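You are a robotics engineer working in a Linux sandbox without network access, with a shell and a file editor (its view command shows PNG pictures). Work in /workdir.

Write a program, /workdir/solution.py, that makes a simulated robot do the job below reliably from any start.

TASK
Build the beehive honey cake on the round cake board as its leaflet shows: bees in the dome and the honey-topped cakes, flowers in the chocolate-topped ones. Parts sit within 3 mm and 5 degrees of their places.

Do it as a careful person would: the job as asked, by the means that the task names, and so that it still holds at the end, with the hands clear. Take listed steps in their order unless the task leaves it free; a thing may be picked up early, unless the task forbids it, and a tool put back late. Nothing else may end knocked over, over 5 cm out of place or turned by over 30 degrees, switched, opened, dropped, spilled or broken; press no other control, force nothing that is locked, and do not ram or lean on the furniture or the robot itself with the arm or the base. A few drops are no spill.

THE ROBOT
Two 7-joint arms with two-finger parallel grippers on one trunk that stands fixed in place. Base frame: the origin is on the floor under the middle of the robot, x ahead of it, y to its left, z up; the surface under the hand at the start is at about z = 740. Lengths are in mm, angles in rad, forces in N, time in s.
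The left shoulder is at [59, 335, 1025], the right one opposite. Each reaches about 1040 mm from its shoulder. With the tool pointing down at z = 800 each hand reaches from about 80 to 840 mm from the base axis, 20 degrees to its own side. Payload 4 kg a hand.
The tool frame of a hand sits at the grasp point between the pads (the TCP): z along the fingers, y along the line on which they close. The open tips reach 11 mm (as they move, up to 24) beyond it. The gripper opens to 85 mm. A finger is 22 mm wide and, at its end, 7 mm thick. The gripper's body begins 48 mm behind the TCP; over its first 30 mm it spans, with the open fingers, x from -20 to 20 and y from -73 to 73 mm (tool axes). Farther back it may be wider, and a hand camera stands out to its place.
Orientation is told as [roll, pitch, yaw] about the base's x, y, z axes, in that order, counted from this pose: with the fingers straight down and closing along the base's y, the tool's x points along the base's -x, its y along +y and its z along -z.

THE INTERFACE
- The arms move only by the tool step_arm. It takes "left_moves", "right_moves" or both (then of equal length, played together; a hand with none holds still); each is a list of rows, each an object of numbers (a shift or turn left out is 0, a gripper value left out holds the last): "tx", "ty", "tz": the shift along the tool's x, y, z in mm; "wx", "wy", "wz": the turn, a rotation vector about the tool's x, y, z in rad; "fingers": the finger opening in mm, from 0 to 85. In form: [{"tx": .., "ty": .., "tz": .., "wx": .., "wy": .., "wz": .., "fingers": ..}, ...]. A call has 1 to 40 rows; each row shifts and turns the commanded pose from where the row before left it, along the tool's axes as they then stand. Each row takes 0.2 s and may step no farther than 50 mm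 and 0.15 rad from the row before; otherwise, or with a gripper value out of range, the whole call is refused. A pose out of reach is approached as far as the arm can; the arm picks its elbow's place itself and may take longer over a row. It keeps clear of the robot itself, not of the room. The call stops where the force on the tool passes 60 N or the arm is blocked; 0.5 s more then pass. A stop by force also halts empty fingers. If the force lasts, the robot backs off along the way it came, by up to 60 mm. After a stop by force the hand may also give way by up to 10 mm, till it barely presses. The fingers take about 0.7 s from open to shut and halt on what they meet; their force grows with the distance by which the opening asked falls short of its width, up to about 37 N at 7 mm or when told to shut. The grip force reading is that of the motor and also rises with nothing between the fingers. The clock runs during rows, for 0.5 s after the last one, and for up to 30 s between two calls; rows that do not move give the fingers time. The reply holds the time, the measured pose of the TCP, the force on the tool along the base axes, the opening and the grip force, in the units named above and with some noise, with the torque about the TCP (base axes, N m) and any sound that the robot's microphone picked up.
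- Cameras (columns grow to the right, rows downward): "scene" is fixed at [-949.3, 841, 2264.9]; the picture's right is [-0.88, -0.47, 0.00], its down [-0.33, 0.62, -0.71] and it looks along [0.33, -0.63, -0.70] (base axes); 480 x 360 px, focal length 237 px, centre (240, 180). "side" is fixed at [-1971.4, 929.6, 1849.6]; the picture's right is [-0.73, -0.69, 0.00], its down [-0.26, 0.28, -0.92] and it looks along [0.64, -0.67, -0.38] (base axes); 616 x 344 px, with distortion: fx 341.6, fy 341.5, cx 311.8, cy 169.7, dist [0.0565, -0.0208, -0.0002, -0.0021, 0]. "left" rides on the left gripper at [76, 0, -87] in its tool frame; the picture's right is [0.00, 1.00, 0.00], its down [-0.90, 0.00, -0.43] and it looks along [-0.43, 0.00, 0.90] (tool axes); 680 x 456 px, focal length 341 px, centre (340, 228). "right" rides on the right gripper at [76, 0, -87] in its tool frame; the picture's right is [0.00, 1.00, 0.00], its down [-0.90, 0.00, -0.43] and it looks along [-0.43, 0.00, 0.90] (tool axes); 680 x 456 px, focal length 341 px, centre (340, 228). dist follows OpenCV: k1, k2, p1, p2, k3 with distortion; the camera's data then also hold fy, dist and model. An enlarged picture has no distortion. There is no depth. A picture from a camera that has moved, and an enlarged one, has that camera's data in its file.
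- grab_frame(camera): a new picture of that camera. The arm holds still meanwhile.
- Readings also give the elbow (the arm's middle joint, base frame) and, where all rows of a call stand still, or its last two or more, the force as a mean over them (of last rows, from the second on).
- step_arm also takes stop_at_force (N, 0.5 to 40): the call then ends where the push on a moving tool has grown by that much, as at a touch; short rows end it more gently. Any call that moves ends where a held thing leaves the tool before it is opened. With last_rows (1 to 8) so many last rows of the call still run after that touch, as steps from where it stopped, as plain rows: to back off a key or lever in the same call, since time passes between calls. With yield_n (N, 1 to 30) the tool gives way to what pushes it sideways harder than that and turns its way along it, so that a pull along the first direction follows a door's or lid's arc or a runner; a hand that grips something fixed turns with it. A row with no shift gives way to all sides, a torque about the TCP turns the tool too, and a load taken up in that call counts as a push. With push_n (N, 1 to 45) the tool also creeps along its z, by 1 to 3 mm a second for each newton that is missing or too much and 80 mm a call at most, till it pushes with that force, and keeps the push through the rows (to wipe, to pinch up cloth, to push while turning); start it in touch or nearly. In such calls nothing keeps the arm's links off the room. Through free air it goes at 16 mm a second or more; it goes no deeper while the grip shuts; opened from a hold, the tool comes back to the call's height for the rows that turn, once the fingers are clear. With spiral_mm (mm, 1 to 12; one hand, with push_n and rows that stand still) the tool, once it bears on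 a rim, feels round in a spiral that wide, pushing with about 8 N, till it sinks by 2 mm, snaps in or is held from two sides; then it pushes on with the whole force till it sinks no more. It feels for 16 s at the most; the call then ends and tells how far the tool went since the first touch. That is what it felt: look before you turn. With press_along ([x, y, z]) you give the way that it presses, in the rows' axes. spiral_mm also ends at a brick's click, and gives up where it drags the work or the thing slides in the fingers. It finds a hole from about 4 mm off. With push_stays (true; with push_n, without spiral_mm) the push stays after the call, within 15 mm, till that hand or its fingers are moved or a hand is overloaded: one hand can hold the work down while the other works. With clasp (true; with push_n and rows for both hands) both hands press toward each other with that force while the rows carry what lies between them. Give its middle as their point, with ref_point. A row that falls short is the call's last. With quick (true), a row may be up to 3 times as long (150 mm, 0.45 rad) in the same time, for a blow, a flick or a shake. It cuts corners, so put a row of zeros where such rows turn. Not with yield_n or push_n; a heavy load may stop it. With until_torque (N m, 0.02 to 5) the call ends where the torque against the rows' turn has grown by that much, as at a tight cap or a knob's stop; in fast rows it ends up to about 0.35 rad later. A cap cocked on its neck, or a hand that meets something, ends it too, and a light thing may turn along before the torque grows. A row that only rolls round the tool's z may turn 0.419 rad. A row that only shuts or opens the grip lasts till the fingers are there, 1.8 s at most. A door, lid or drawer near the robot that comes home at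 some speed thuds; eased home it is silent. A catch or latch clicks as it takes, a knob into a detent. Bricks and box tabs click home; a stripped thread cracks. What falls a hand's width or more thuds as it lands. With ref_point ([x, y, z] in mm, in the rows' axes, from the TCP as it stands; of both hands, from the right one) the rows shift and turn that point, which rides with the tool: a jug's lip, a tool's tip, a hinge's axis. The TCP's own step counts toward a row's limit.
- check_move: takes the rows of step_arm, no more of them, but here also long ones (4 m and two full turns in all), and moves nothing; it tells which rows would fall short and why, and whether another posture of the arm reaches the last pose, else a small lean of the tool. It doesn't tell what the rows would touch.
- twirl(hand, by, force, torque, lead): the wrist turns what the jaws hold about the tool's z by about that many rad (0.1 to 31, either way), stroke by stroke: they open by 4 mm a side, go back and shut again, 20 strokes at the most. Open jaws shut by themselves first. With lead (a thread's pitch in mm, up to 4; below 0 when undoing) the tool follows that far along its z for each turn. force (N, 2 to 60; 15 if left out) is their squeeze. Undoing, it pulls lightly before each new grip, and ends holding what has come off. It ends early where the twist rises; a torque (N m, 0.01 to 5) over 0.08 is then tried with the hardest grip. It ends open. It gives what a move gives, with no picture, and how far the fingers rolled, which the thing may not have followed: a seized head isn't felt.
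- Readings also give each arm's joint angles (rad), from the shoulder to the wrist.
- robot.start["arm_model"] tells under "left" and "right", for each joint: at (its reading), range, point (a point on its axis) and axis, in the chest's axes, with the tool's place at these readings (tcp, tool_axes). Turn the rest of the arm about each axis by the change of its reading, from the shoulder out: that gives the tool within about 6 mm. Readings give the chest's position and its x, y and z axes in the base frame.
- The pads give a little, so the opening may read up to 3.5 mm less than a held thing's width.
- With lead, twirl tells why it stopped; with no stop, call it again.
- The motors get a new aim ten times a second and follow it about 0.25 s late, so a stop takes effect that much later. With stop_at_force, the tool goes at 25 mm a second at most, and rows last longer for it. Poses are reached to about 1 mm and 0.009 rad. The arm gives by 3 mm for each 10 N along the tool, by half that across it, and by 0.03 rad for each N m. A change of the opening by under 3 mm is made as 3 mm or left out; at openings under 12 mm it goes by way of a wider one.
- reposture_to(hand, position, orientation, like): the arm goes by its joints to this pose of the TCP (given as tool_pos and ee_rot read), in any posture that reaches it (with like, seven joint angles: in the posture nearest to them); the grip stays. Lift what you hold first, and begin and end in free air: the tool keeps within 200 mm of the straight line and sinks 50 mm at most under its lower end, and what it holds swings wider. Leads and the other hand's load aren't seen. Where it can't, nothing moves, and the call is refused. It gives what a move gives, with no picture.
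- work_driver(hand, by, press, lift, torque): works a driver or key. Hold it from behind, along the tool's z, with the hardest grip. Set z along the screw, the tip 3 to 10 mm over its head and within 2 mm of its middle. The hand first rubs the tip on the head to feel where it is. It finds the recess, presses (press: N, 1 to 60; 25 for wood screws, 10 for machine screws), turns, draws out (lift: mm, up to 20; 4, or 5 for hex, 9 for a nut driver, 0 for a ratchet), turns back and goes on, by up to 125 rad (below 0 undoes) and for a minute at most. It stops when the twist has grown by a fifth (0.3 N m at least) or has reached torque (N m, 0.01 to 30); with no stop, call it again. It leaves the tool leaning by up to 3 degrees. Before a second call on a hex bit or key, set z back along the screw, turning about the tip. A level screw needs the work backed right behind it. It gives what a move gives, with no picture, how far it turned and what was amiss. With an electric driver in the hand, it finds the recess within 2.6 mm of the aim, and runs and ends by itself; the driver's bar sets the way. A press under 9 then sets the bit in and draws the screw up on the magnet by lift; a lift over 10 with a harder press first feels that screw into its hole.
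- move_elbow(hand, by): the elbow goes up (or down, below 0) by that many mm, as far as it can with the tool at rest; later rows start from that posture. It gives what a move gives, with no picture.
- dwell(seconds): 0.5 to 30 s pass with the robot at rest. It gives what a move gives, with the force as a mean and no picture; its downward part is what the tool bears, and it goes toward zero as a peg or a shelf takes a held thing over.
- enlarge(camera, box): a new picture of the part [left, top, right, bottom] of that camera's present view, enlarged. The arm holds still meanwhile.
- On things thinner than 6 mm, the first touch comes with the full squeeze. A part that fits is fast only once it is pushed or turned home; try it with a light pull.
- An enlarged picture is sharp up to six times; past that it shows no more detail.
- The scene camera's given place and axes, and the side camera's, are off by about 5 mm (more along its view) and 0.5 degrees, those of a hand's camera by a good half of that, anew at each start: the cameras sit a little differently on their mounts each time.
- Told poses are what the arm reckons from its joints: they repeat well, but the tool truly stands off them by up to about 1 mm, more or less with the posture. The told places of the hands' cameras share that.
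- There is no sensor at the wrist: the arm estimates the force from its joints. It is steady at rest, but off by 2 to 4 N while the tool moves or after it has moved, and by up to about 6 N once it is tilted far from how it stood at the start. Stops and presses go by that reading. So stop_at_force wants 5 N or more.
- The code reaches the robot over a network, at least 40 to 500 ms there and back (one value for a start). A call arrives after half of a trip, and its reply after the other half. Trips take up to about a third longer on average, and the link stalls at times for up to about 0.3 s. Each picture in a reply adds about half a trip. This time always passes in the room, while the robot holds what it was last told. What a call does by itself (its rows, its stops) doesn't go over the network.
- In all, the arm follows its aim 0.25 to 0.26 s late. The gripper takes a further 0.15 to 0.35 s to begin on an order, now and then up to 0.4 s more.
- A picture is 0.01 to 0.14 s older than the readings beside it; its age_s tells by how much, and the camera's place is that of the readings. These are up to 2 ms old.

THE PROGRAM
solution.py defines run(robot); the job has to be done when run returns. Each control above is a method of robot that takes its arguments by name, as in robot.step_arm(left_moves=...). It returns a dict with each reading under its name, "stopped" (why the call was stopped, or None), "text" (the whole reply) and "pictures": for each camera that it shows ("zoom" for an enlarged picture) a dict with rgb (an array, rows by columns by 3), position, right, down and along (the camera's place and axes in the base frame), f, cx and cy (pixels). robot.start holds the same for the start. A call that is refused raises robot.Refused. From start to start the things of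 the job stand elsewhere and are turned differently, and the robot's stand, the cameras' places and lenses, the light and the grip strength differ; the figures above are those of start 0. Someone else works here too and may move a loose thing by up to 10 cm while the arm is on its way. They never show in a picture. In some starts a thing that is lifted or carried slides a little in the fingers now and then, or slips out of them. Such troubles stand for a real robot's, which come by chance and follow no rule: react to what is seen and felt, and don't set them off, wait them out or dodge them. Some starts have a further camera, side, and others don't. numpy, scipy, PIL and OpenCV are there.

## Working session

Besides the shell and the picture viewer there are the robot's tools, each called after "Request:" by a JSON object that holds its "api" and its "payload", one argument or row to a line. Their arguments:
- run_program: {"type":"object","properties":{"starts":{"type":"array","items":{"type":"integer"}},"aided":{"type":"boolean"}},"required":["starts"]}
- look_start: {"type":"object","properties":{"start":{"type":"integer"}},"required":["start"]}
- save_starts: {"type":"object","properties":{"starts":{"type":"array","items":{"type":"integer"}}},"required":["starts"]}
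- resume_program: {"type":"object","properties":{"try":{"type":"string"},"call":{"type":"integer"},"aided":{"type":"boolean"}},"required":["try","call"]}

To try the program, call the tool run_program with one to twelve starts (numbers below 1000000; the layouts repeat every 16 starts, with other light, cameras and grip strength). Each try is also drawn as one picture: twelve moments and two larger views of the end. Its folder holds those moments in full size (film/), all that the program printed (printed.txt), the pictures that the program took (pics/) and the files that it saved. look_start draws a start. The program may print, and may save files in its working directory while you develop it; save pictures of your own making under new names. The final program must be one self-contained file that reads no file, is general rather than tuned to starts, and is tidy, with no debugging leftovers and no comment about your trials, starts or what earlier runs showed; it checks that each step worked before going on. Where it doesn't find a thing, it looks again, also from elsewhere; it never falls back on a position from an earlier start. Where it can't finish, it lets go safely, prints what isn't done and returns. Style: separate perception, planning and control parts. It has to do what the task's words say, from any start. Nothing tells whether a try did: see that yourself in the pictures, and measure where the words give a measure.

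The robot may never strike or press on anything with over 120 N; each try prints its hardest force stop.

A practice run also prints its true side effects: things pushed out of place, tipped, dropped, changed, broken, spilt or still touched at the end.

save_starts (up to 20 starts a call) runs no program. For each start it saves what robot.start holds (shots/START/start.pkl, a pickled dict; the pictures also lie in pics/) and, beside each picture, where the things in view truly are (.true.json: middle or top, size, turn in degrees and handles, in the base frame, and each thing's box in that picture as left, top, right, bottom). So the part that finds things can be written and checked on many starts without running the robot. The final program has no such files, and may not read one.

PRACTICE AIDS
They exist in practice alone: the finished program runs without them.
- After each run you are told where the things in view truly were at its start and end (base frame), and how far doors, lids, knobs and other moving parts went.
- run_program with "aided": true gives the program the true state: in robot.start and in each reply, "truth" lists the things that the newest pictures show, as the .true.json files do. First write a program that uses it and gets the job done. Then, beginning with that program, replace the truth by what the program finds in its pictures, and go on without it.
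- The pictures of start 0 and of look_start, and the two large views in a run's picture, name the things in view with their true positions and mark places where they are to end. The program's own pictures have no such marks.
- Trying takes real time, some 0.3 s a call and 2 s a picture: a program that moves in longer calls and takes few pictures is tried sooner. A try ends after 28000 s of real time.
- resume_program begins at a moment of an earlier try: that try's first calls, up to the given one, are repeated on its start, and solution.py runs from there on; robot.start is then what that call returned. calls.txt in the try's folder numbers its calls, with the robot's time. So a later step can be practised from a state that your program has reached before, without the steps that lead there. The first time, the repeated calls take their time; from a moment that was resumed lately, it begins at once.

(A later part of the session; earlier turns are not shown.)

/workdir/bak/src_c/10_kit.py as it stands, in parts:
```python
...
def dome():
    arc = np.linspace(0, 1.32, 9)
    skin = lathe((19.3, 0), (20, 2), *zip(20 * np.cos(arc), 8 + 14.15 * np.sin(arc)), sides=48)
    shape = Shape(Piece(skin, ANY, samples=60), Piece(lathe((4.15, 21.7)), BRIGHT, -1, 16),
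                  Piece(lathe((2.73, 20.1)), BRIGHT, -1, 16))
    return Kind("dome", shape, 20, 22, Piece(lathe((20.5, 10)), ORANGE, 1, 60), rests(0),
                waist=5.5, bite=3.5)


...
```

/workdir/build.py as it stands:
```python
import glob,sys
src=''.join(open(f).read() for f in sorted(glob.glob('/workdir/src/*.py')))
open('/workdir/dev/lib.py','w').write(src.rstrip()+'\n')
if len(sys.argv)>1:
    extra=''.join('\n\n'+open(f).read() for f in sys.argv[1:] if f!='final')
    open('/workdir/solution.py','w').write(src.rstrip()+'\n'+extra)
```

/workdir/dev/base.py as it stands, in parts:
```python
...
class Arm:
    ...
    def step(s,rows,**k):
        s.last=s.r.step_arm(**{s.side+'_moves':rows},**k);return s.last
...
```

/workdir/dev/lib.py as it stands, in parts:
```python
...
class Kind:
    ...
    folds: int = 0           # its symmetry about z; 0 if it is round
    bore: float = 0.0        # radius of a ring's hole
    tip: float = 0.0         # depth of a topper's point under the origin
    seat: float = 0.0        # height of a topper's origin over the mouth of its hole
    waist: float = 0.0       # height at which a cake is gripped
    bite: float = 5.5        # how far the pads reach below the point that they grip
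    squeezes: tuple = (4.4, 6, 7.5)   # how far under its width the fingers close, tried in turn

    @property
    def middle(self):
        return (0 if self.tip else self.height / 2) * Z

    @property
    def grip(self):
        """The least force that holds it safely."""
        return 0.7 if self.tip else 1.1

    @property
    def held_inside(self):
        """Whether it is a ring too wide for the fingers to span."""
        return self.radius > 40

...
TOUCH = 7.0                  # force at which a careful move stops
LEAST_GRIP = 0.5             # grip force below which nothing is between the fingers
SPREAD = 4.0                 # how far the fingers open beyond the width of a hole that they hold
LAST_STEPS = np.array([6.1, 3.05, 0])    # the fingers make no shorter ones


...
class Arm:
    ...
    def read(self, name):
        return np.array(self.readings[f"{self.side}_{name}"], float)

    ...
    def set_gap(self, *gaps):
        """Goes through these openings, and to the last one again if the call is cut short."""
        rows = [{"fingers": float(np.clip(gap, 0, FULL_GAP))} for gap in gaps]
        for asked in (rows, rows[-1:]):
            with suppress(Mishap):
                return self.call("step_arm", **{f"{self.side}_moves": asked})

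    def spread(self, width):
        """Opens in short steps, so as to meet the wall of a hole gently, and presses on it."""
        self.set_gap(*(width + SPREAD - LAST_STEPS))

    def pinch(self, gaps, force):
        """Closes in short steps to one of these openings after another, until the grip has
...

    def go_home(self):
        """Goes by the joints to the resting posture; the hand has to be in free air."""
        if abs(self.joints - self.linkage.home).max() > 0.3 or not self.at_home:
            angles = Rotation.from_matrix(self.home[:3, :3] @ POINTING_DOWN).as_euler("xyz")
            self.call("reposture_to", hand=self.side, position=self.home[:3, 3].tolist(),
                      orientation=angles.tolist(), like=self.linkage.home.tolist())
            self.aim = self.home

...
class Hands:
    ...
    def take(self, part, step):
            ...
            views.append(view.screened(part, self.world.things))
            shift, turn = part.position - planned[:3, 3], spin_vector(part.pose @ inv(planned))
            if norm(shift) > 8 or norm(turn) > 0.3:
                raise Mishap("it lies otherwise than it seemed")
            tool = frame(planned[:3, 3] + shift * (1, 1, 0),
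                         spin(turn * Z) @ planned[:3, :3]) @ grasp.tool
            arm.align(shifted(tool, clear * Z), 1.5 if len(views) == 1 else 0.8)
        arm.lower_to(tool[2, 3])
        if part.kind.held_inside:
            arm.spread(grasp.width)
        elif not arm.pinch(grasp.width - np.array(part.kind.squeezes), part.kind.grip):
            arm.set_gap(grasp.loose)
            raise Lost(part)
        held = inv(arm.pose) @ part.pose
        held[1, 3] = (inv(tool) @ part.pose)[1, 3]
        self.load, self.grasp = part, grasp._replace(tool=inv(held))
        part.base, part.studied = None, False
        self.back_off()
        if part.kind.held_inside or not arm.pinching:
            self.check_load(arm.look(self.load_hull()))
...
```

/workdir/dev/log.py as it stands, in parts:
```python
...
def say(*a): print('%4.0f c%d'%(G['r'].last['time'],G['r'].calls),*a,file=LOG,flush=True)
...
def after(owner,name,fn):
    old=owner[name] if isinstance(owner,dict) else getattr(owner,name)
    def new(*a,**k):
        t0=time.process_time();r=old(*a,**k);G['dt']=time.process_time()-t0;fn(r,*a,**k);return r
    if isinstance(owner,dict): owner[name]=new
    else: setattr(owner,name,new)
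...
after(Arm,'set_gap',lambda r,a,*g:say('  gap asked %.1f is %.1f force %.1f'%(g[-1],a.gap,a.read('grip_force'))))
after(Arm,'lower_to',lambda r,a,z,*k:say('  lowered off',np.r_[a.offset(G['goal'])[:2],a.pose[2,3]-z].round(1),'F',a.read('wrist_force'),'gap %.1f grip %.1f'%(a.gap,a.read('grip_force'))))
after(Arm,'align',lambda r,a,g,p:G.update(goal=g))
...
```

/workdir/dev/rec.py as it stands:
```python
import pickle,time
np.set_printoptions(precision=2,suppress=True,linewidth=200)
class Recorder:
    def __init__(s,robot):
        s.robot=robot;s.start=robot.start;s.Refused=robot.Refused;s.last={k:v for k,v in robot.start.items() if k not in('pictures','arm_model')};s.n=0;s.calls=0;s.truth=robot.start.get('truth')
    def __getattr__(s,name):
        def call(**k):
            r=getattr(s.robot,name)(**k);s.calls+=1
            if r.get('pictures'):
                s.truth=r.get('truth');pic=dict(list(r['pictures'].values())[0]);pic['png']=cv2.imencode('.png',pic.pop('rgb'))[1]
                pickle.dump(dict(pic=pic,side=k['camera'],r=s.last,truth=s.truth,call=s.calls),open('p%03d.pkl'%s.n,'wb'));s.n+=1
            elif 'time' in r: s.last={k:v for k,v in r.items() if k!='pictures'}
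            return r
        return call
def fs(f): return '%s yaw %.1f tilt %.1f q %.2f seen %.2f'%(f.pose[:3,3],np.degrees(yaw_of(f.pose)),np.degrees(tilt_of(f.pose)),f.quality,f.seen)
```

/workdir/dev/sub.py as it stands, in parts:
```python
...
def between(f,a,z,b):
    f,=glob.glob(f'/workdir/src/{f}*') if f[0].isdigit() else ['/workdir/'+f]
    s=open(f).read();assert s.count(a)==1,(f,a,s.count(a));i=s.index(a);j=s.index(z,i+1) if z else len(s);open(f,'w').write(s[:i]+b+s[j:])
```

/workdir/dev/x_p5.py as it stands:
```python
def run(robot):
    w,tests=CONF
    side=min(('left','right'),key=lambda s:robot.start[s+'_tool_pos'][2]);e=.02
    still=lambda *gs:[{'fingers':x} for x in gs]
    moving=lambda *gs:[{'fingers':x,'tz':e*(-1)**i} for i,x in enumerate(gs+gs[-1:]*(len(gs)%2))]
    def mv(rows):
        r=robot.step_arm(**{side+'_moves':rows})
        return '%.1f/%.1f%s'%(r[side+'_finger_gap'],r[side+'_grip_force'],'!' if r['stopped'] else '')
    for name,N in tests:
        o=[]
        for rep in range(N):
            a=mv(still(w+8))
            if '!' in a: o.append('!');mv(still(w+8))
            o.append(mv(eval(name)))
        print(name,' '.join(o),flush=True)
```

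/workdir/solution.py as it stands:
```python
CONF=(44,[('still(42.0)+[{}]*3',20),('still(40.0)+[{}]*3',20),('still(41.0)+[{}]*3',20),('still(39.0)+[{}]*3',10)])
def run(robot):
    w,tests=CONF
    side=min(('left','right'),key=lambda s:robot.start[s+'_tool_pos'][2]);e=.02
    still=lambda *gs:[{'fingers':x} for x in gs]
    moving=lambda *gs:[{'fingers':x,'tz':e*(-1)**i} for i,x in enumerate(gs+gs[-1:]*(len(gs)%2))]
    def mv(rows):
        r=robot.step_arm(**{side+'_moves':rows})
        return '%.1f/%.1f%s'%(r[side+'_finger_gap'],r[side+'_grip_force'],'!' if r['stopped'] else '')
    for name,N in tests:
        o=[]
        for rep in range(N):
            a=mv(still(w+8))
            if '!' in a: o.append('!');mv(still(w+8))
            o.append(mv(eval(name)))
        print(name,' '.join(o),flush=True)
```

Request:
{"api": "resume_program", "payload": {
  "try": "037_start234",
  "call": 231
}}

```text
start 234: the program ran to its end; ended at 649 s after 140 calls; force stops 0; side effects: hc comb3 is still touched; picture: runs/058_start234/film.png
truly, at the start (base frame, mm): round cake board middle [588.0, 104.0, 753.0], turned -90.0 degrees; doorway cake layer middle [426.0, 375.0, 748.0], turned -119.0 degrees; widest plain cake layer middle [695.0, 305.0, 748.0], turned -90.0 degrees; wide cake layer middle [828.0, 437.0, 748.0], turned -73.0 degrees; medium cake layer middle [566.0, 349.0, 748.0], turned 1.0 degrees; narrow cake layer middle [698.0, -207.0, 748.0], turned -157.0 degrees; solid cake layer middle [791.0, -373.0, 748.0], turned -177.0 degrees; glazed cake dome middle [589.0, -203.0, 751.0], turned 125.0 degrees; honey-topped comb cake middle [641.0, -416.0, 756.0], turned 20.0 degrees; chocolate-topped comb cake middle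 [321.0, -124.0, 756.0], turned 71.0 degrees; honey-topped comb cake middle [409.0, -287.0, 756.0], turned 114.0 degrees; chocolate-topped comb cake middle [536.0, -441.0, 756.0], turned -154.0 degrees; honey-topped comb cake middle [393.0, 4.0, 756.0], turned -84.0 degrees; chocolate-topped comb cake middle [810.0, -232.0, 756.0], turned 66.0 degrees; sugar bee middle [690.0, -114.0, 747.0], turned -116.0 degrees; sugar flower middle [541.0, -129.0, 756.0], turned 93.0 degrees
truly, at the end (base frame, mm): round cake board middle [588.0, 104.0, 753.0], turned -90.0 degrees; doorway cake layer middle [588.0, 104.0, 768.0], turned -89.0 degrees; widest plain cake layer middle [587.0, 104.0, 784.0], turned -119.0 degrees; wide cake layer middle [588.0, 104.0, 800.0], turned -58.0 degrees; medium cake layer middle [587.0, 104.0, 816.0], turned -29.0 degrees; narrow cake layer middle [587.0, 104.0, 832.0], turned 169.0 degrees; solid cake layer middle [587.0, 104.0, 848.0], turned -126.0 degrees; glazed cake dome middle [588.0, 105.0, 867.0], turned -128.0 degrees; honey-topped comb cake middle [641.0, -416.0, 756.0], turned 20.0 degrees; chocolate-topped comb cake middle [321.0, -124.0, 756.0], turned 71.0 degrees; honey-topped comb cake middle [410.0, -298.0, 756.0], turned 114.0 degrees; chocolate-topped comb cake middle [536.0, -441.0, 756.0], turned -154.0 degrees; honey-topped comb cake middle [393.0, 4.0, 756.0], turned -84.0 degrees; chocolate-topped comb cake middle [810.0, -232.0, 756.0], turned 66.0 degrees; sugar bee middle [412.0, -351.0, 747.0], turned -114.0 degrees; sugar flower middle [593.0, -309.0, 756.0], turned -54.0 degrees
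still(42.0)+[{}]*3 42.5/1.6 42.8/1.1! 42.5/1.4 42.5/1.5 41.5/1.6 42.8/0.0! 42.5/0.0! 41.5/1.6 43.1/2.6 43.1/2.6 43.1/2.8 41.5/1.9 43.1/2.7 41.9/2.7 43.1/2.8 42.8/1.9! 42.8/1.4 42.8/1.6 42.8/0.1! 42.8/0.8!
still(40.0)+[{}]*3 39.1/3.2 39.1/3.1 41.9/1.8! 40.0/2.3 40.3/1.9 42.8/0.1! 49.6/0.0! 40.0/1.8 40.0/3.1 49.6/0.0! 41.2/0.8! 41.5/2.2! 40.0/1.8 40.9/1.9 40.0/1.8 40.0/1.9 46.8/1.7! 41.5/2.3! 41.5/2.0! 40.0/2.3
still(41.0)+[{}]*3 41.5/1.9 42.5/1.7! 41.2/2.0 43.7/0.0! 41.5/1.1 41.5/1.0 41.5/1.4 41.5/1.8 41.2/1.6 41.2/1.3 44.0/1.1! 41.5/1.9 41.2/2.8 41.5/1.3 41.5/1.5 41.5/1.2 41.2/1.8 41.5/2.0 41.2/1.8 41.2/1.4
still(39.0)+[{}]*3 40.0/2.1 40.0/2.1 39.7/2.5 41.9/5.2! 41.5/0.1! 43.7/1.9! 40.9/2.5! 39.7/1.7 39.1/2.3 48.0/1.6!
```

```bash
cd /workdir && (echo "CONF=(44,[('still(41.6)+[{}]*3',30),('still(44.8,41.6)+[{}]*3',20),('still(60,41.6)+[{}]*3',20),('still(60,39.6)+[{}]*3',15)])"; cat dev/x_p5.py) > solution.py
```

```text
(no output)
```

Request:
{"api": "resume_program", "payload": {
  "try": "037_start234",
  "call": 231
}}

```text
start 234: the program ran to its end; ended at 725 s after 170 calls; force stops 0; side effects: hc comb3 is still touched; picture: runs/059_start234/film.png
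truly, at the start (base frame, mm): round cake board middle [588.0, 104.0, 753.0], turned -90.0 degrees; doorway cake layer middle [426.0, 375.0, 748.0], turned -119.0 degrees; widest plain cake layer middle [695.0, 305.0, 748.0], turned -90.0 degrees; wide cake layer middle [828.0, 437.0, 748.0], turned -73.0 degrees; medium cake layer middle [566.0, 349.0, 748.0], turned 1.0 degrees; narrow cake layer middle [698.0, -207.0, 748.0], turned -157.0 degrees; solid cake layer middle [791.0, -373.0, 748.0], turned -177.0 degrees; glazed cake dome middle [589.0, -203.0, 751.0], turned 125.0 degrees; honey-topped comb cake middle [641.0, -416.0, 756.0], turned 20.0 degrees; chocolate-topped comb cake middle [321.0, -124.0, 756.0], turned 71.0 degrees; honey-topped comb cake middle [409.0, -287.0, 756.0], turned 114.0 degrees; chocolate-topped comb cake middle [536.0, -441.0, 756.0], turned -154.0 degrees; honey-topped comb cake middle [393.0, 4.0, 756.0], turned -84.0 degrees; chocolate-topped comb cake middle [810.0, -232.0, 756.0], turned 66.0 degrees; sugar bee middle [690.0, -114.0, 747.0], turned -116.0 degrees; sugar flower middle [541.0, -129.0, 756.0], turned 93.0 degrees
truly, at the end (base frame, mm): round cake board middle [588.0, 104.0, 753.0], turned -90.0 degrees; doorway cake layer middle [588.0, 104.0, 768.0], turned -89.0 degrees; widest plain cake layer middle [587.0, 104.0, 784.0], turned -119.0 degrees; wide cake layer middle [588.0, 104.0, 800.0], turned -58.0 degrees; medium cake layer middle [587.0, 104.0, 816.0], turned -29.0 degrees; narrow cake layer middle [587.0, 104.0, 832.0], turned 169.0 degrees; solid cake layer middle [587.0, 104.0, 848.0], turned -126.0 degrees; glazed cake dome middle [588.0, 105.0, 867.0], turned -128.0 degrees; honey-topped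 comb cake middle [641.0, -416.0, 756.0], turned 20.0 degrees; chocolate-topped comb cake middle [321.0, -124.0, 756.0], turned 71.0 degrees; honey-topped comb cake middle [409.0, -294.0, 756.0], turned 114.0 degrees; chocolate-topped comb cake middle [536.0, -441.0, 756.0], turned -154.0 degrees; honey-topped comb cake middle [393.0, 4.0, 756.0], turned -84.0 degrees; chocolate-topped comb cake middle [810.0, -232.0, 756.0], turned 66.0 degrees; sugar bee middle [412.0, -351.0, 747.0], turned -114.0 degrees; sugar flower middle [593.0, -309.0, 756.0], turned -54.0 degrees
still(41.6)+[{}]*3 41.5/1.9 41.9/1.5 41.2/1.6 41.2/1.6 41.9/1.1 41.2/1.7 41.2/1.5 41.9/0.7 41.5/1.1 41.9/1.5 41.2/1.0 41.9/1.8 41.2/1.1 41.9/0.7 41.5/2.2 41.9/1.3 41.5/2.1 41.9/2.0 41.5/1.8 42.5/1.1 41.5/1.6 42.5/1.9 41.5/1.9 41.9/1.4 41.2/1.9 41.9/1.1 41.5/1.6 41.9/2.4 41.5/1.4 41.9/1.5
still(44.8,41.6)+[{}]*3 41.5/1.8 41.2/1.8 41.9/1.7 41.5/1.8 41.9/1.3 41.9/1.3 41.5/1.6 41.2/2.2 41.5/1.4 41.9/1.1 41.5/2.6 41.2/1.1 41.9/1.2 41.2/1.4 41.9/1.0 41.2/1.5 41.9/0.9 41.2/1.7 41.9/0.8 41.5/1.6
still(60,41.6)+[{}]*3 41.9/1.2 41.5/1.2 41.9/0.5 41.2/1.4 41.2/1.1 41.9/1.3 41.2/2.1 41.5/1.2 41.9/1.5 41.2/1.6 41.5/1.7 41.9/1.4 41.2/1.3 41.9/0.8 41.2/1.4 41.9/0.9 41.2/1.5 41.2/1.8 41.9/1.3 41.2/0.8
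still(60,39.6)+[{}]*3 40.3/1.8 41.2/6.7! 40.0/2.6 41.9/6.4! 41.2/2.1! 41.2/1.5! 40.9/6.7! 39.7/2.6 41.5/3.4! 40.3/1.6 40.3/1.9 40.3/2.5 40.3/1.2 39.7/2.7 40.9/2.7!
```

```bash
cd /workdir && grep -B1 "gap asked 52.3" runs/037_start234/log.txt | cut -c1-60; python3 - <<'EOF'
s=open('dev/x_p5.py').read()
s=s.replace("""            o.append(mv(eval(name)))
""","""            o.append(mv(eval(name)+[{}]*3))
            if rep%5==4 and '!' not in o[-1]:
                o.append('[%s]'%mv([{'tz':-4}]*2+[{'tz':-12}]+[{}]*20))
                if '!' in o[-1]: print(name,' '.join(o),'DROPPED');return
                mv([{'tz':4}]*5)
""")
open('dev/x_p5.py','w').write(s)
EOF
(echo "CONF=(74,[('still(%.1f)'%(74-s),15) for s in (2.4,3.2,4,4.8)])"; cat dev/x_p5.py) > solution.py
```

```text
 347 c195   lowered off [-0.1 -0.1  0.2] F [ 0.4 -0.6  1.6] 
 348 c196   gap asked 52.3 is 51.5 force 5.2
```

Request:
{"api": "resume_program", "payload": {
  "try": "037_start234",
  "call": 161
}}

```text
start 234: the program ran to its end; ended at 548 s after 134 calls; force stops 0; side effects: hc layer5 is still touched; picture: runs/060_start234/film.png
truly, at the start (base frame, mm): round cake board middle [588.0, 104.0, 753.0], turned -90.0 degrees; doorway cake layer middle [426.0, 375.0, 748.0], turned -119.0 degrees; widest plain cake layer middle [695.0, 305.0, 748.0], turned -90.0 degrees; wide cake layer middle [828.0, 437.0, 748.0], turned -73.0 degrees; medium cake layer middle [566.0, 349.0, 748.0], turned 1.0 degrees; narrow cake layer middle [698.0, -207.0, 748.0], turned -157.0 degrees; solid cake layer middle [791.0, -373.0, 748.0], turned -177.0 degrees; glazed cake dome middle [589.0, -203.0, 751.0], turned 125.0 degrees; honey-topped comb cake middle [641.0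, -416.0, 756.0], turned 20.0 degrees; chocolate-topped comb cake middle [321.0, -124.0, 756.0], turned 71.0 degrees; honey-topped comb cake middle [409.0, -287.0, 756.0], turned 114.0 degrees; chocolate-topped comb cake middle [536.0, -441.0, 756.0], turned -154.0 degrees; honey-topped comb cake middle [393.0, 4.0, 756.0], turned -84.0 degrees; chocolate-topped comb cake middle [810.0, -232.0, 756.0], turned 66.0 degrees; sugar bee middle [690.0, -114.0, 747.0], turned -116.0 degrees; sugar flower middle [541.0, -129.0, 756.0], turned 93.0 degrees
truly, at the end (base frame, mm): round cake board middle [588.0, 104.0, 753.0], turned -90.0 degrees; doorway cake layer middle [588.0, 104.0, 768.0], turned -89.0 degrees; widest plain cake layer middle [587.0, 104.0, 784.0], turned -119.0 degrees; wide cake layer middle [588.0, 104.0, 800.0], turned -58.0 degrees; medium cake layer middle [587.0, 104.0, 816.0], turned -29.0 degrees; narrow cake layer middle [716.0, -193.0, 748.0], turned -146.0 degrees; solid cake layer middle [791.0, -373.0, 748.0], turned -177.0 degrees; glazed cake dome middle [589.0, -203.0, 751.0], turned 125.0 degrees; honey-topped comb cake middle [641.0, -416.0, 756.0], turned 20.0 degrees; chocolate-topped comb cake middle [321.0, -124.0, 756.0], turned 71.0 degrees; honey-topped comb cake middle [409.0, -287.0, 756.0], turned 114.0 degrees; chocolate-topped comb cake middle [536.0, -441.0, 756.0], turned -154.0 degrees; honey-topped comb cake middle [393.0, 4.0, 756.0], turned -84.0 degrees; chocolate-topped comb cake middle [810.0, -232.0, 756.0], turned 66.0 degrees; sugar bee middle [690.0, -114.0, 747.0], turned -116.0 degrees; sugar flower middle [541.0, -129.0, 756.0], turned 93.0 degrees
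still(71.6) 72.5/1.3 71.3/0.8 71.3/1.4 71.3/0.7 71.3/1.6 [71.3/0.9] 71.3/1.2 71.3/1.2 71.6/1.5 71.3/1.7 71.3/1.7 [71.3/0.9] 71.3/1.1 71.3/1.7 71.3/1.0 71.3/1.1 71.3/1.0 [71.3/0.9]
still(70.8) 70.4/1.8 70.4/1.7 71.9/1.4! 70.4/1.9 70.7/1.3 [70.7/0.9] 71.6/1.1 70.7/1.5 71.6/1.5 71.6/1.0! 71.9/0.8! 71.3/0.8! 70.7/0.6 71.3/0.8 71.6/0.8! 72.5/2.5!
still(70.0) 70.7/1.6 71.3/0.9! 70.7/1.9 71.3/1.5! 70.7/0.8 [70.4/1.4] 71.3/1.2! 70.7/0.9 70.1/1.7 70.7/1.5 70.7/1.7! 67.3/4.3 70.7/1.3 71.3/1.2! 70.7/1.4 71.3/2.9!
still(69.2) 72.8/0.0! 69.8/3.8! 70.1/0.9! 70.4/1.5! 70.1/2.1 [69.8/1.4] 70.1/0.8! 70.1/1.3! 74.1/2.1! 70.1/1.1 69.1/2.6 [68.8/1.5] 69.8/0.6! 70.1/1.4 70.1/1.2 68.8/1.8 70.7/0.6!
```

```bash
cd /workdir; (echo "CONF=(40,[('still(%.1f)'%(40-s),15) for s in (1.8,2.4,3,3.6)])"; cat dev/x_p5.py) > solution.py
```

```text
(no output)
```

Request:
{"api": "resume_program", "payload": {
  "try": "037_start234",
  "call": 210
}}

```text
start 234: the program ran to its end; ended at 645 s after 140 calls; force stops 0; side effects: hc dome is still touched; picture: runs/061_start234/film.png
truly, at the start (base frame, mm): round cake board middle [588.0, 104.0, 753.0], turned -90.0 degrees; doorway cake layer middle [426.0, 375.0, 748.0], turned -119.0 degrees; widest plain cake layer middle [695.0, 305.0, 748.0], turned -90.0 degrees; wide cake layer middle [828.0, 437.0, 748.0], turned -73.0 degrees; medium cake layer middle [566.0, 349.0, 748.0], turned 1.0 degrees; narrow cake layer middle [698.0, -207.0, 748.0], turned -157.0 degrees; solid cake layer middle [791.0, -373.0, 748.0], turned -177.0 degrees; glazed cake dome middle [589.0, -203.0, 751.0], turned 125.0 degrees; honey-topped comb cake middle [641.0, -416.0, 756.0], turned 20.0 degrees; chocolate-topped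 comb cake middle [321.0, -124.0, 756.0], turned 71.0 degrees; honey-topped comb cake middle [409.0, -287.0, 756.0], turned 114.0 degrees; chocolate-topped comb cake middle [536.0, -441.0, 756.0], turned -154.0 degrees; honey-topped comb cake middle [393.0, 4.0, 756.0], turned -84.0 degrees; chocolate-topped comb cake middle [810.0, -232.0, 756.0], turned 66.0 degrees; sugar bee middle [690.0, -114.0, 747.0], turned -116.0 degrees; sugar flower middle [541.0, -129.0, 756.0], turned 93.0 degrees
truly, at the end (base frame, mm): round cake board middle [588.0, 104.0, 753.0], turned -90.0 degrees; doorway cake layer middle [588.0, 104.0, 768.0], turned -89.0 degrees; widest plain cake layer middle [587.0, 104.0, 784.0], turned -119.0 degrees; wide cake layer middle [588.0, 104.0, 800.0], turned -58.0 degrees; medium cake layer middle [587.0, 104.0, 816.0], turned -29.0 degrees; narrow cake layer middle [587.0, 104.0, 832.0], turned 173.0 degrees; solid cake layer middle [588.0, 104.0, 848.0], turned -131.0 degrees; glazed cake dome middle [589.0, -202.0, 751.0], turned 135.0 degrees; honey-topped comb cake middle [641.0, -416.0, 756.0], turned 20.0 degrees; chocolate-topped comb cake middle [321.0, -124.0, 756.0], turned 71.0 degrees; honey-topped comb cake middle [409.0, -287.0, 756.0], turned 114.0 degrees; chocolate-topped comb cake middle [536.0, -441.0, 756.0], turned -154.0 degrees; honey-topped comb cake middle [393.0, 4.0, 756.0], turned -84.0 degrees; chocolate-topped comb cake middle [810.0, -232.0, 756.0], turned 66.0 degrees; sugar bee middle [690.0, -114.0, 747.0], turned -116.0 degrees; sugar flower middle [593.0, -309.0, 756.0], turned -54.0 degrees
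still(38.2) 38.8/1.2 38.4/0.3! 38.4/0.2! 38.4/0.1! 38.1/0.1! 38.8/1.0 38.4/0.8 38.8/1.1 39.1/0.6 38.8/0.8 [38.8/1.0] 38.8/0.7 39.1/1.2 38.8/0.7 39.1/0.7 38.1/0.2 [38.4/0.8]
still(37.6) 38.1/1.3 37.5/0.0! 38.4/1.1 38.1/1.5 38.4/1.4 [38.8/1.5] 38.4/1.0 38.4/2.0 38.4/2.9 38.4/2.5 38.4/2.1 [38.4/2.1] 38.4/2.0 38.4/2.5 38.4/1.9 38.4/2.0 38.4/2.6 [38.4/2.0]
still(37.0) 36.3/2.6 46.5/0.2! 38.1/2.0 38.1/3.2 38.1/1.7 [38.1/1.8] 38.1/2.0 38.1/2.4 38.1/1.8 38.1/2.1 38.1/2.4 [38.1/2.1] 38.1/2.4 38.1/1.8 38.1/3.1 37.5/1.1! 38.1/2.7 [38.1/2.1]
still(36.4) 45.3/1.2! 37.2/2.4 37.5/2.2 37.5/2.6 37.2/0.6! 36.3/2.5 37.5/2.4 37.5/2.1 36.9/0.3! 37.5/2.5 [37.5/2.9] 36.9/0.2! 37.5/2.3 37.2/0.8! 36.9/0.3! 37.5/2.4 [37.5/2.4]
```

```bash
cd /workdir && grep -n "\.grip\b\|squeezes\|pinch(\|pinching\|LAST_STEPS" src/*.py; cat dev/sub.py; grep -n "def letting_go" -A16 src/34_steps.py; grep -n "def track_held" -A32 src/27_track.py; grep -n "pinch\|grip_force" dev/mock.py
```

```text
src/10_kit.py:136:    squeezes: tuple = (4.4, 6, 7.5)   # how far under its width the fingers close, tried in turn
src/10_kit.py:190:                rests(0), folds=folds, bore=bore, waist=8, squeezes=(5.7, 7.2, 8.5))
src/10_kit.py:199:                waist=5.5, bite=3.5, squeezes=(4, 5.5, 7))
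src/10_kit.py:226:                count=4, folds=1, tip=24, seat=6, squeezes=np.arange(0.1, 3.3, 0.3))
src/10_kit.py:238:                count=3, folds=5, tip=27.7, seat=10, bite=6.5, squeezes=np.arange(0.35, 3.3, 0.3))
src/40_control.py:8:LAST_STEPS = np.array([6.1, 3.05, 0])    # the fingers make no shorter ones
src/40_control.py:51:    def pinching(self):
src/40_control.py:117:        self.set_gap(*(width + SPREAD - LAST_STEPS))
src/40_control.py:119:    def pinch(self, gaps, force):
src/40_control.py:123:            self.set_gap(*(gap + LAST_STEPS))
src/40_control.py:126:        return self.pinching
src/44_hands.py:85:        elif not arm.pinch(grasp.width - np.array(part.kind.squeezes), part.kind.grip):
src/44_hands.py:93:        if part.kind.held_inside or not arm.pinching:
src/44_hands.py:104:            if self.active.pinching or part.kind.held_inside:
import glob
def sub(f,a,b):
    f,=glob.glob(f'/workdir/src/{f}*') if f[0].isdigit() else ['/workdir/'+f]
    s=open(f).read();assert s.count(a)==1,(f,a,s.count(a));open(f,'w').write(s.replace(a,b))
def between(f,a,z,b):
    f,=glob.glob(f'/workdir/src/{f}*') if f[0].isdigit() else ['/workdir/'+f]
    s=open(f).read();assert s.count(a)==1,(f,a,s.count(a));i=s.index(a);j=s.index(z,i+1) if z else len(s);open(f,'w').write(s[:i]+b+s[j:])
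261:def letting_go(site, pose, grasp):
262-    """The tool's pose when it lets a part go over that pose, with the pads clear of the floor."""
263-    tool = pose @ grasp.tool
264-    return shifted(tool, max(0.5, site.floor + PAD_LIFT - pad_bottom(tool, grasp.width)) * Z)
265-
266-
267-def workable(world, part, step, held):
268-    """Whether the arm's joints can go through the whole transfer."""
269-    arm, grasp, joints, start = step.arm, step.grasp, step.arm.joints, step.arm.aim
270-    legs = [(part.pose @ grasp.tool, hand_balls(grasp.loose)),
271-            (letting_go(step.site, step.pose, grasp), laden_balls(part.kind, grasp))]
272-    for tool, balls in legs[held:]:
273-        hover, margin = shifted(tool, HOVER * Z), 0.05 if held else 0.12
274-        found = route(world, arm.linkage, joints, start, hover, balls, [part], margin)
275-        if not found or arm.linkage.follow(found[1], glide(hover, tool, 20), 0.05) is None:
276-            return False
277-        joints, start = found[1], hover
173:def track_held(view, kind, held):
174-    """The fit, in the tool frame, of a part last held at that pose; None if it isn't seen.
175-    Only a part that has plainly moved is sought where it may have slid to."""
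176-    soft = not (kind.tip or kind.held_inside)
177-    width = max(2 * kind.radius, np.ptp(kind.shape.cloud @ held[1, :3]))
178-    share = np.clip(view.gap / width, 0.8, 1) if soft else 1
179-    shape, pose = kind.shape.pinched(inv(held), share), view.tool @ held
180-    pivot = view.tool @ frame(held[:3, 3] if kind.tip else (fingertip(view.gap) - 10) * Z)
181-    stiffness = slack((1.5, 0.3, 0.3), (0.02, 0.06, 0.03), pivot[:3, :3], (pivot - pose)[:3, 3])
182-    if not kind.shows_yaw:
183-        stiffness = stiffness + slack((1e3,) * 3, (1e3, 1e3, 1e-3), pose[:3, :3])
184-    fit = refine([view], shape, pose, stiffness, (3, 2.5, 1.5, 1.0, 0.7, 0.7))
185-    stayed = within((2, 5 * DEGREE), kind, fit.pose, pose)
186-    if fit.quality < (EXACT if not stayed else SURE + 0.1 if kind.tip else SURE - 0.1):
187-        slid = [shifted(pivot @ frame(rotation=spin(turn * Y)) @ inv(pivot) @ pose, -sink * Z)
188-                for sink in (0, 3, 6) for turn in np.arange(-5, 6) * (0.25 if kind.tip else 0.1)]
189-        other = locate(view, shape, slid, 8, stiffness / 9, keep=4)
190-        if deviation(kind, other.pose, pose)[0] < 12:
191-            fit = likeliest([fit, other])
192-    return fit._replace(pose=inv(view.tool) @ fit.pose) if fit.quality > LIKELY else None
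193-
194-
195-def doorway_darkness(view, ring):
196-    """For each degree round a ring, how much duller its side is there than to either side of
197-    it, as at the doorway; NaN where the view doesn't show that."""
198-    ways = heading(around(360))
199-    side = ring.position + 59 * ways + np.linspace(6, 11, 6)[:, None, None] * Z
200-    orange = sample(view.tones, view.project(side))[..., ORANGE].mean(0) / view.grey
201-    shown = ((unit(view.eye - side[3]) * ways).sum(1) > 0.17) & view.shows(side[3])
202-    orange = np.where(shown, orange, np.nan)
203-    before, door, after = (np.mean([np.roll(orange, -step) for step in range(*span)], axis=0)
204-                           for span in ((-15, -8), (-8, 9), (9, 16)))
205-    return ((before + after) / 2 - door) / (np.maximum(before, after) + 0.05)
13:        s.r[h+'_tool_pos']=s.T[h][:3,3];s.r[h+'_ee_rot']=Rotation.from_matrix(s.T[h][:3,:3]@POINTING_DOWN).as_euler('xyz');s.r[h+'_grip_force']=3. if h in s.held else .1;s.t+=.8
```

```bash
cd /workdir && cat > /tmp/e.py <<'EOF'
from dev.sub import *
sub('10','    squeezes: tuple = (4.4, 6, 7.5)   # how far under its width the fingers close, tried in turn','    squeezes: tuple = (2.4, 2.4, 3, 3.7, 4.5, 5.5)   # closings under its width, tried in turn')
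sub('10','waist=8, squeezes=(5.7, 7.2, 8.5))','waist=8)')
sub('10','waist=5.5, bite=3.5, squeezes=(4, 5.5, 7))','waist=5.5, bite=3.5)')
sub('10','''    @property
    def grip(self):
        """The least force that holds it safely."""
        return 0.7 if self.tip else 1.1

''','')
sub('40','''LEAST_GRIP = 0.5             # grip force below which nothing is between the fingers
''','''LEAST_GRIP = 0.5             # grip force below which nothing is between the fingers
SAFE_GRIP = 0.7              # grip force that holds any of the parts
SOFT_GRIP = 5.0              # grip force that a cake bears
''')
between('40','    def pinch(self, gaps, force):','    def go_home','''    def pinch(self, gaps):
        """Closes on a hard thing, in short steps to one of these openings after another, until
        the grip is safe. Tells whether something is held."""
        for gap in gaps:
            self.set_gap(*(gap + LAST_STEPS))
            if self.read("grip_force") > SAFE_GRIP:
                break
        return self.pinching

    def cradle(self, gaps):
        """Like pinch, for a soft thing. Jaws that are held up short of the opening asked press
        hard, so each try starts clear of the thing and closes in one step."""
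        for gap in gaps:
            self.set_gap(gaps[0] + LAST_STEPS[0], gap)
            if SAFE_GRIP < self.steady_grip() < SOFT_GRIP:
                break
        return self.pinching

    def steady_grip(self):
        """The grip force once two readings in a row agree."""
        forces = []
        while len(forces) < 2 or len(forces) < 5 and np.ptp(forces[-2:]) > 1.2:
            with suppress(Mishap):
                self.call("step_arm", **{f"{self.side}_moves": [{}]})
            forces.append(self.read("grip_force"))
        return np.mean(forces[-2:])

''')
sub('44','''        if part.kind.held_inside:
            arm.spread(grasp.width)
        elif not arm.pinch(grasp.width - np.array(part.kind.squeezes), part.kind.grip):
''','''        close = arm.pinch if part.kind.tip else arm.cradle
        if part.kind.held_inside:
            arm.spread(grasp.width)
        elif not close(grasp.width - np.array(part.kind.squeezes)):
''')
sub('dev/log.py',"after(Arm,'lower_to'","after(Arm,'steady_grip',lambda r,a:say('  steady %.1f %.1f'%(a.gap,r)))\nafter(Arm,'lower_to'")
EOF
PYTHONPATH=. python3 /tmp/e.py && awk 'length>100' src/*.py; python3 build.py dev/rec.py dev/log.py; python3 -c "import ast;ast.parse(open('solution.py').read())"; for d in runs/033_start209 runs/033_start213 runs/037_start234; do echo "== $d"; awk '/PLAN/{p=$4" "$5} /MISHAP.*left/{m=1} /gap asked/{ if (p ~ /door|wide|medium/) printf "%s%s %s/%s/%s; ", (m?"!!":""), substr(p,1,4),$5,$7,$9; m=0}' $d/log.txt; echo; done
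```

```text
== runs/033_start209
door 45.8/46.0/0.1; door 32.8/32.8/0.0; wide 39.3/38.8/0.1; wide 26.3/26.0/0.0; wide 30.4/30.5/0.1; wide 17.4/16.8/0.1; medi 21.0/20.5/0.1; medi 8.0/8.0/0.1; 
== runs/033_start213
door 45.8/46.0/0.0; door 32.8/32.8/0.1; wide 39.3/38.8/0.0; wide 26.3/25.6/0.0; wide 21.1/20.8/0.1; wide 8.1/8.4/0.1; medi 21.0/20.8/0.1; medi 8.0/7.6/0.0; 
== runs/037_start234
door 45.8/45.6/0.0; door 32.8/33.2/0.0; wide 39.3/39.7/0.0; wide 26.3/26.7/0.0; wide 21.1/20.1/0.1; wide 8.1/7.8/0.1; medi 21.0/20.8/0.1; medi 8.0/7.1/0.1; 
```

Request:
{"api": "run_program", "payload": {
  "starts": [234,213,404,406]
}}

```text
start 234: the program ran to its end; ended at 1060 s after 582 calls; force stops 0; side effects: none; picture: runs/062_start234/film.png
truly, at the start (base frame, mm): round cake board middle [588.0, 104.0, 753.0], turned -90.0 degrees; doorway cake layer middle [426.0, 375.0, 748.0], turned -119.0 degrees; widest plain cake layer middle [695.0, 305.0, 748.0], turned -90.0 degrees; wide cake layer middle [828.0, 437.0, 748.0], turned -73.0 degrees; medium cake layer middle [566.0, 349.0, 748.0], turned 1.0 degrees; narrow cake layer middle [698.0, -207.0, 748.0], turned -157.0 degrees; solid cake layer middle [791.0, -373.0, 748.0], turned -177.0 degrees; glazed cake dome middle [589.0, -203.0, 751.0], turned 125.0 degrees; honey-topped comb cake middle [641.0, -416.0, 756.0], turned 20.0 degrees; chocolate-topped comb cake middle [321.0, -124.0, 756.0], turned 71.0 degrees; honey-topped comb cake middle [409.0, -287.0, 756.0], turned 114.0 degrees; chocolate-topped comb cake middle [536.0, -441.0, 756.0], turned -154.0 degrees; honey-topped comb cake middle [393.0, 4.0, 756.0], turned -84.0 degrees; chocolate-topped comb cake middle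 [810.0, -232.0, 756.0], turned 66.0 degrees; sugar bee middle [690.0, -114.0, 747.0], turned -116.0 degrees; sugar flower middle [541.0, -129.0, 756.0], turned 93.0 degrees
truly, at the end (base frame, mm): round cake board middle [588.0, 104.0, 753.0], turned -90.0 degrees; doorway cake layer middle [588.0, 104.0, 768.0], turned -89.0 degrees; widest plain cake layer middle [587.0, 105.0, 784.0], turned -120.0 degrees; wide cake layer middle [588.0, 104.0, 800.0], turned -58.0 degrees; medium cake layer middle [588.0, 104.0, 816.0], turned -29.0 degrees; narrow cake layer middle [588.0, 104.0, 832.0], turned -156.0 degrees; solid cake layer middle [588.0, 105.0, 848.0], turned -132.0 degrees; glazed cake dome middle [588.0, 105.0, 867.0], turned 81.0 degrees; honey-topped comb cake middle [588.0, 14.0, 776.0], turned -30.0 degrees; chocolate-topped comb cake middle [509.0, 59.0, 776.0], turned 30.0 degrees; honey-topped comb cake middle [666.0, 149.0, 776.0], turned 90.0 degrees; chocolate-topped comb cake middle [587.0, 194.0, 776.0], turned -150.0 degrees; honey-topped comb cake middle [510.0, 149.0, 776.0], turned -30.0 degrees; chocolate-topped comb cake middle [666.0, 59.0, 776.0], turned 90.0 degrees; sugar bee middle [510.0, 149.0, 791.0], turned -89.0 degrees; sugar flower middle [509.0, 59.0, 790.0], turned -89.0 degrees
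sugar flower: the sugar flower isn't where it was

start 213: the program ran to its end; ended at 1266 s after 641 calls; force stops 0; side effects: none; picture: runs/062_start213/film.png
truly, at the start (base frame, mm): round cake board middle [641.0, 157.0, 753.0], turned -89.0 degrees; doorway cake layer middle [590.0, 532.0, 748.0], turned 87.0 degrees; widest plain cake layer middle [716.0, 366.0, 748.0], turned -78.0 degrees; wide cake layer middle [754.0, 507.0, 748.0], turned -93.0 degrees; medium cake layer middle [558.0, 382.0, 748.0], turned -66.0 degrees; narrow cake layer middle [964.0, -121.0, 748.0], turned -156.0 degrees; solid cake layer middle [847.0, -293.0, 748.0], turned 8.0 degrees; glazed cake dome middle [684.0, -202.0, 751.0], turned -120.0 degrees; honey-topped comb cake middle [464.0, 118.0, 756.0], turned 98.0 degrees; chocolate-topped comb cake middle [678.0, -59.0, 756.0], turned 140.0 degrees; honey-topped comb cake middle [767.0, -69.0, 756.0], turned 166.0 degrees; chocolate-topped comb cake middle [611.0, -176.0, 756.0], turned -84.0 degrees; honey-topped comb cake middle [437.0, -145.0, 756.0], turned -145.0 degrees; chocolate-topped comb cake middle [429.0, -348.0, 756.0], turned 43.0 degrees; sugar bee middle [681.0, -265.0, 747.0], turned -53.0 degrees; sugar flower middle [599.0, -260.0, 756.0], turned -4.0 degrees
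truly, at the end (base frame, mm): round cake board middle [641.0, 157.0, 753.0], turned -89.0 degrees; doorway cake layer middle [641.0, 157.0, 768.0], turned -89.0 degrees; widest plain cake layer middle [641.0, 157.0, 784.0], turned -92.0 degrees; wide cake layer middle [641.0, 157.0, 800.0], turned -106.0 degrees; medium cake layer middle [641.0, 156.0, 816.0], turned -81.0 degrees; narrow cake layer middle [641.0, 156.0, 832.0], turned -125.0 degrees; solid cake layer middle [641.0, 157.0, 848.0], turned 69.0 degrees; glazed cake dome middle [641.0, 157.0, 867.0], turned -164.0 degrees; honey-topped comb cake middle [560.0, 201.0, 776.0], turned 31.0 degrees; chocolate-topped comb cake middle [639.0, 249.0, 776.0], turned 91.0 degrees; honey-topped comb cake middle [718.0, 204.0, 776.0], turned -29.0 degrees; chocolate-topped comb cake middle [563.0, 109.0, 776.0], turned -29.0 degrees; honey-topped comb cake middle [642.0, 66.0, 776.0], turned -149.0 degrees; chocolate-topped comb cake middle [720.0, 113.0, 776.0], turned 91.0 degrees; sugar bee middle [642.0, 66.0, 791.0], turned -89.0 degrees; sugar flower middle [564.0, 109.0, 790.0], turned -89.0 degrees
narrow layer: the board isn't where it was
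sugar bee: the sugar bee isn't where it was
sugar flower: the sugar flower isn't where it was

start 404: the program ran to its end; ended at 1024 s after 581 calls; force stops 0; side effects: none; picture: runs/062_start404/film.png
truly, at the start (base frame, mm): round cake board middle [605.0, 100.0, 753.0], turned -90.0 degrees; doorway cake layer middle [532.0, 479.0, 748.0], turned 60.0 degrees; widest plain cake layer middle [688.0, 300.0, 748.0], turned -93.0 degrees; wide cake layer middle [711.0, 455.0, 748.0], turned -84.0 degrees; medium cake layer middle [549.0, 309.0, 748.0], turned -109.0 degrees; narrow cake layer middle [768.0, -155.0, 748.0], turned -90.0 degrees; solid cake layer middle [871.0, -233.0, 748.0], turned -63.0 degrees; glazed cake dome middle [597.0, -383.0, 751.0], turned 80.0 degrees; honey-topped comb cake middle [663.0, -231.0, 756.0], turned -170.0 degrees; chocolate-topped comb cake middle [584.0, -88.0, 756.0], turned 159.0 degrees; honey-topped comb cake middle [758.0, -387.0, 756.0], turned -54.0 degrees; chocolate-topped comb cake middle [555.0, -202.0, 756.0], turned 112.0 degrees; honey-topped comb cake middle [671.0, -344.0, 756.0], turned -140.0 degrees; chocolate-topped comb cake middle [577.0, -278.0, 756.0], turned -178.0 degrees; sugar bee middle [384.0, -216.0, 747.0], turned 81.0 degrees; sugar flower middle [386.0, 8.0, 756.0], turned -102.0 degrees
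truly, at the end (base frame, mm): round cake board middle [605.0, 100.0, 753.0], turned -90.0 degrees; doorway cake layer middle [606.0, 100.0, 768.0], turned -92.0 degrees; widest plain cake layer middle [605.0, 101.0, 784.0], turned -122.0 degrees; wide cake layer middle [605.0, 100.0, 800.0], turned -129.0 degrees; medium cake layer middle [605.0, 100.0, 816.0], turned -139.0 degrees; narrow cake layer middle [605.0, 100.0, 832.0], turned -60.0 degrees; solid cake layer middle [605.0, 101.0, 848.0], turned 12.0 degrees; glazed cake dome middle [606.0, 100.0, 867.0], turned 51.0 degrees; honey-topped comb cake middle [683.0, 146.0, 776.0], turned 91.0 degrees; chocolate-topped comb cake middle [683.0, 55.0, 776.0], turned -149.0 degrees; honey-topped comb cake middle [525.0, 146.0, 776.0], turned -29.0 degrees; chocolate-topped comb cake middle [605.0, 191.0, 776.0], turned 91.0 degrees; honey-topped comb cake middle [606.0, 9.0, 776.0], turned 150.0 degrees; chocolate-topped comb cake middle [527.0, 55.0, 776.0], turned -150.0 degrees; sugar bee middle [525.0, 146.0, 791.0], turned -88.0 degrees; sugar flower middle [683.0, 55.0, 790.0], turned -162.0 degrees

start 406: the program ran to its end; ended at 1347 s after 679 calls; force stops 0; side effects: none; picture: runs/062_start406/film.png
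truly, at the start (base frame, mm): round cake board middle [637.0, 147.0, 753.0], turned -89.0 degrees; doorway cake layer middle [586.0, 485.0, 748.0], turned -102.0 degrees; widest plain cake layer middle [748.0, 353.0, 748.0], turned -91.0 degrees; wide cake layer middle [768.0, 511.0, 748.0], turned -1.0 degrees; medium cake layer middle [563.0, 338.0, 748.0], turned -86.0 degrees; narrow cake layer middle [790.0, -55.0, 748.0], turned -90.0 degrees; solid cake layer middle [800.0, -324.0, 748.0], turned -145.0 degrees; glazed cake dome middle [788.0, -216.0, 751.0], turned -141.0 degrees; honey-topped comb cake middle [691.0, -247.0, 756.0], turned -99.0 degrees; chocolate-topped comb cake middle [648.0, -54.0, 756.0], turned -97.0 degrees; honey-topped comb cake middle [712.0, -167.0, 756.0], turned -109.0 degrees; chocolate-topped comb cake middle [628.0, -166.0, 756.0], turned -64.0 degrees; honey-topped comb cake middle [510.0, -363.0, 756.0], turned 153.0 degrees; chocolate-topped comb cake middle [369.0, -96.0, 756.0], turned -76.0 degrees; sugar bee middle [488.0, -214.0, 747.0], turned 152.0 degrees; sugar flower middle [457.0, 50.0, 756.0], turned 126.0 degrees
truly, at the end (base frame, mm): round cake board middle [637.0, 147.0, 753.0], turned -89.0 degrees; doorway cake layer middle [637.0, 147.0, 768.0], turned -88.0 degrees; widest plain cake layer middle [637.0, 147.0, 784.0], turned -104.0 degrees; wide cake layer middle [637.0, 147.0, 800.0], turned -14.0 degrees; medium cake layer middle [637.0, 147.0, 816.0], turned -99.0 degrees; narrow cake layer middle [637.0, 148.0, 832.0], turned -29.0 degrees; solid cake layer middle [637.0, 147.0, 848.0], turned -160.0 degrees; glazed cake dome middle [636.0, 147.0, 867.0], turned -63.0 degrees; honey-topped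 comb cake middle [715.0, 195.0, 776.0], turned -29.0 degrees; chocolate-topped comb cake middle [634.0, 238.0, 776.0], turned -149.0 degrees; honey-topped comb cake middle [557.0, 190.0, 776.0], turned -148.0 degrees; chocolate-topped comb cake middle [716.0, 104.0, 776.0], turned -29.0 degrees; honey-topped comb cake middle [638.0, 56.0, 776.0], turned -88.0 degrees; chocolate-topped comb cake middle [560.0, 100.0, 776.0], turned -148.0 degrees; sugar bee middle [636.0, 147.0, 877.0], turned -88.0 degrees; sugar flower middle [560.0, 100.0, 790.0], turned -158.0 degrees
doorway layer: the doorway layer isn't where it was
sugar flower: stopped in row 1 (left hand): the held thing left the tool
```

```bash
cd /workdir; cat > dev/g.sh <<'EOF'
for d in runs/$1_*; do echo "== $d"; awk '/PLAN/{p=$4" "$5} /MISHAP/{printf "[%s] ", substr($0,index($0,"MISHAP")+7,60)} /gap asked/{a=$5} /steady/{printf "%s %s/%s/%s; ", substr(p,1,4),a,$4,$5}' $d/log.txt; echo; done
EOF
chmod +x dev/g.sh; dev/g.sh 062
```

```text
== runs/062_start213
narr 71.6/71.2/1.0; [the board isn't where it was] [the arm has no free way] [stopped in row 15 (right hand): the force on the tool change] [stopped in row 5 (right hand): the force on the tool changed] narr 71.6/72.0/1.0; soli 55.6/55.2/1.2; dome 37.6/37.6/1.8; hone 41.6/42.0/1.6; hone 41.6/41.2/1.3; hone 41.6/41.2/1.2; hone 41.6/41.2/1.2; choc 41.6/40.8/1.5; choc 41.6/41.2/2.2; choc 41.6/42.0/1.1; [the sugar bee isn't where it was] [the sugar flower isn't where it was] 
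== runs/062_start234
narr 71.6/71.9/0.9; soli 55.6/56.1/0.8; [stopped in row 2 (right hand): the held thing left the tool] dome 37.6/38.4/1.2; hone 41.6/42.5/1.6; hone 41.6/41.9/0.8; hone 41.6/41.5/1.3; choc 41.6/41.9/1.4; choc 41.6/41.2/1.7; choc 41.6/41.9/1.3; [the sugar flower isn't where it was] 
== runs/062_start404
narr 71.6/72.1/1.5; [stopped in row 1 (right hand): the held thing left the tool] soli 55.6/55.9/0.2; [stopped in row 2 (right hand): the held thing left the tool] soli 55.6/55.9/0.4; soli 55.0/55.3/1.2; dome 37.6/37.2/2.5; hone 41.6/41.1/1.7; [stopped in row 1 (right hand): the held thing left the tool] hone 41.6/42.8/0.6; hone 41.6/41.7/1.3; hone 41.6/41.1/2.0; choc 41.6/41.1/1.7; choc 41.6/41.1/2.0; choc 41.6/41.1/1.8; 
== runs/062_start406
[the doorway layer isn't where it was] narr 71.6/72.0/1.1; soli 55.6/56.4/0.8; [stopped in row 1 (right hand): the held thing left the tool] dome 37.6/38.4/0.5; dome 37.6/38.0/0.9; hone 41.6/41.6/1.5; hone 41.6/42.1/0.9; hone 41.6/41.2/2.2; hone 41.6/42.1/1.7; choc 41.6/41.2/1.6; choc 41.6/41.2/1.9; choc 41.6/42.1/1.4; [stopped in row 1 (left hand): the held thing left the tool] [the sugar flower isn't where it was] 
```

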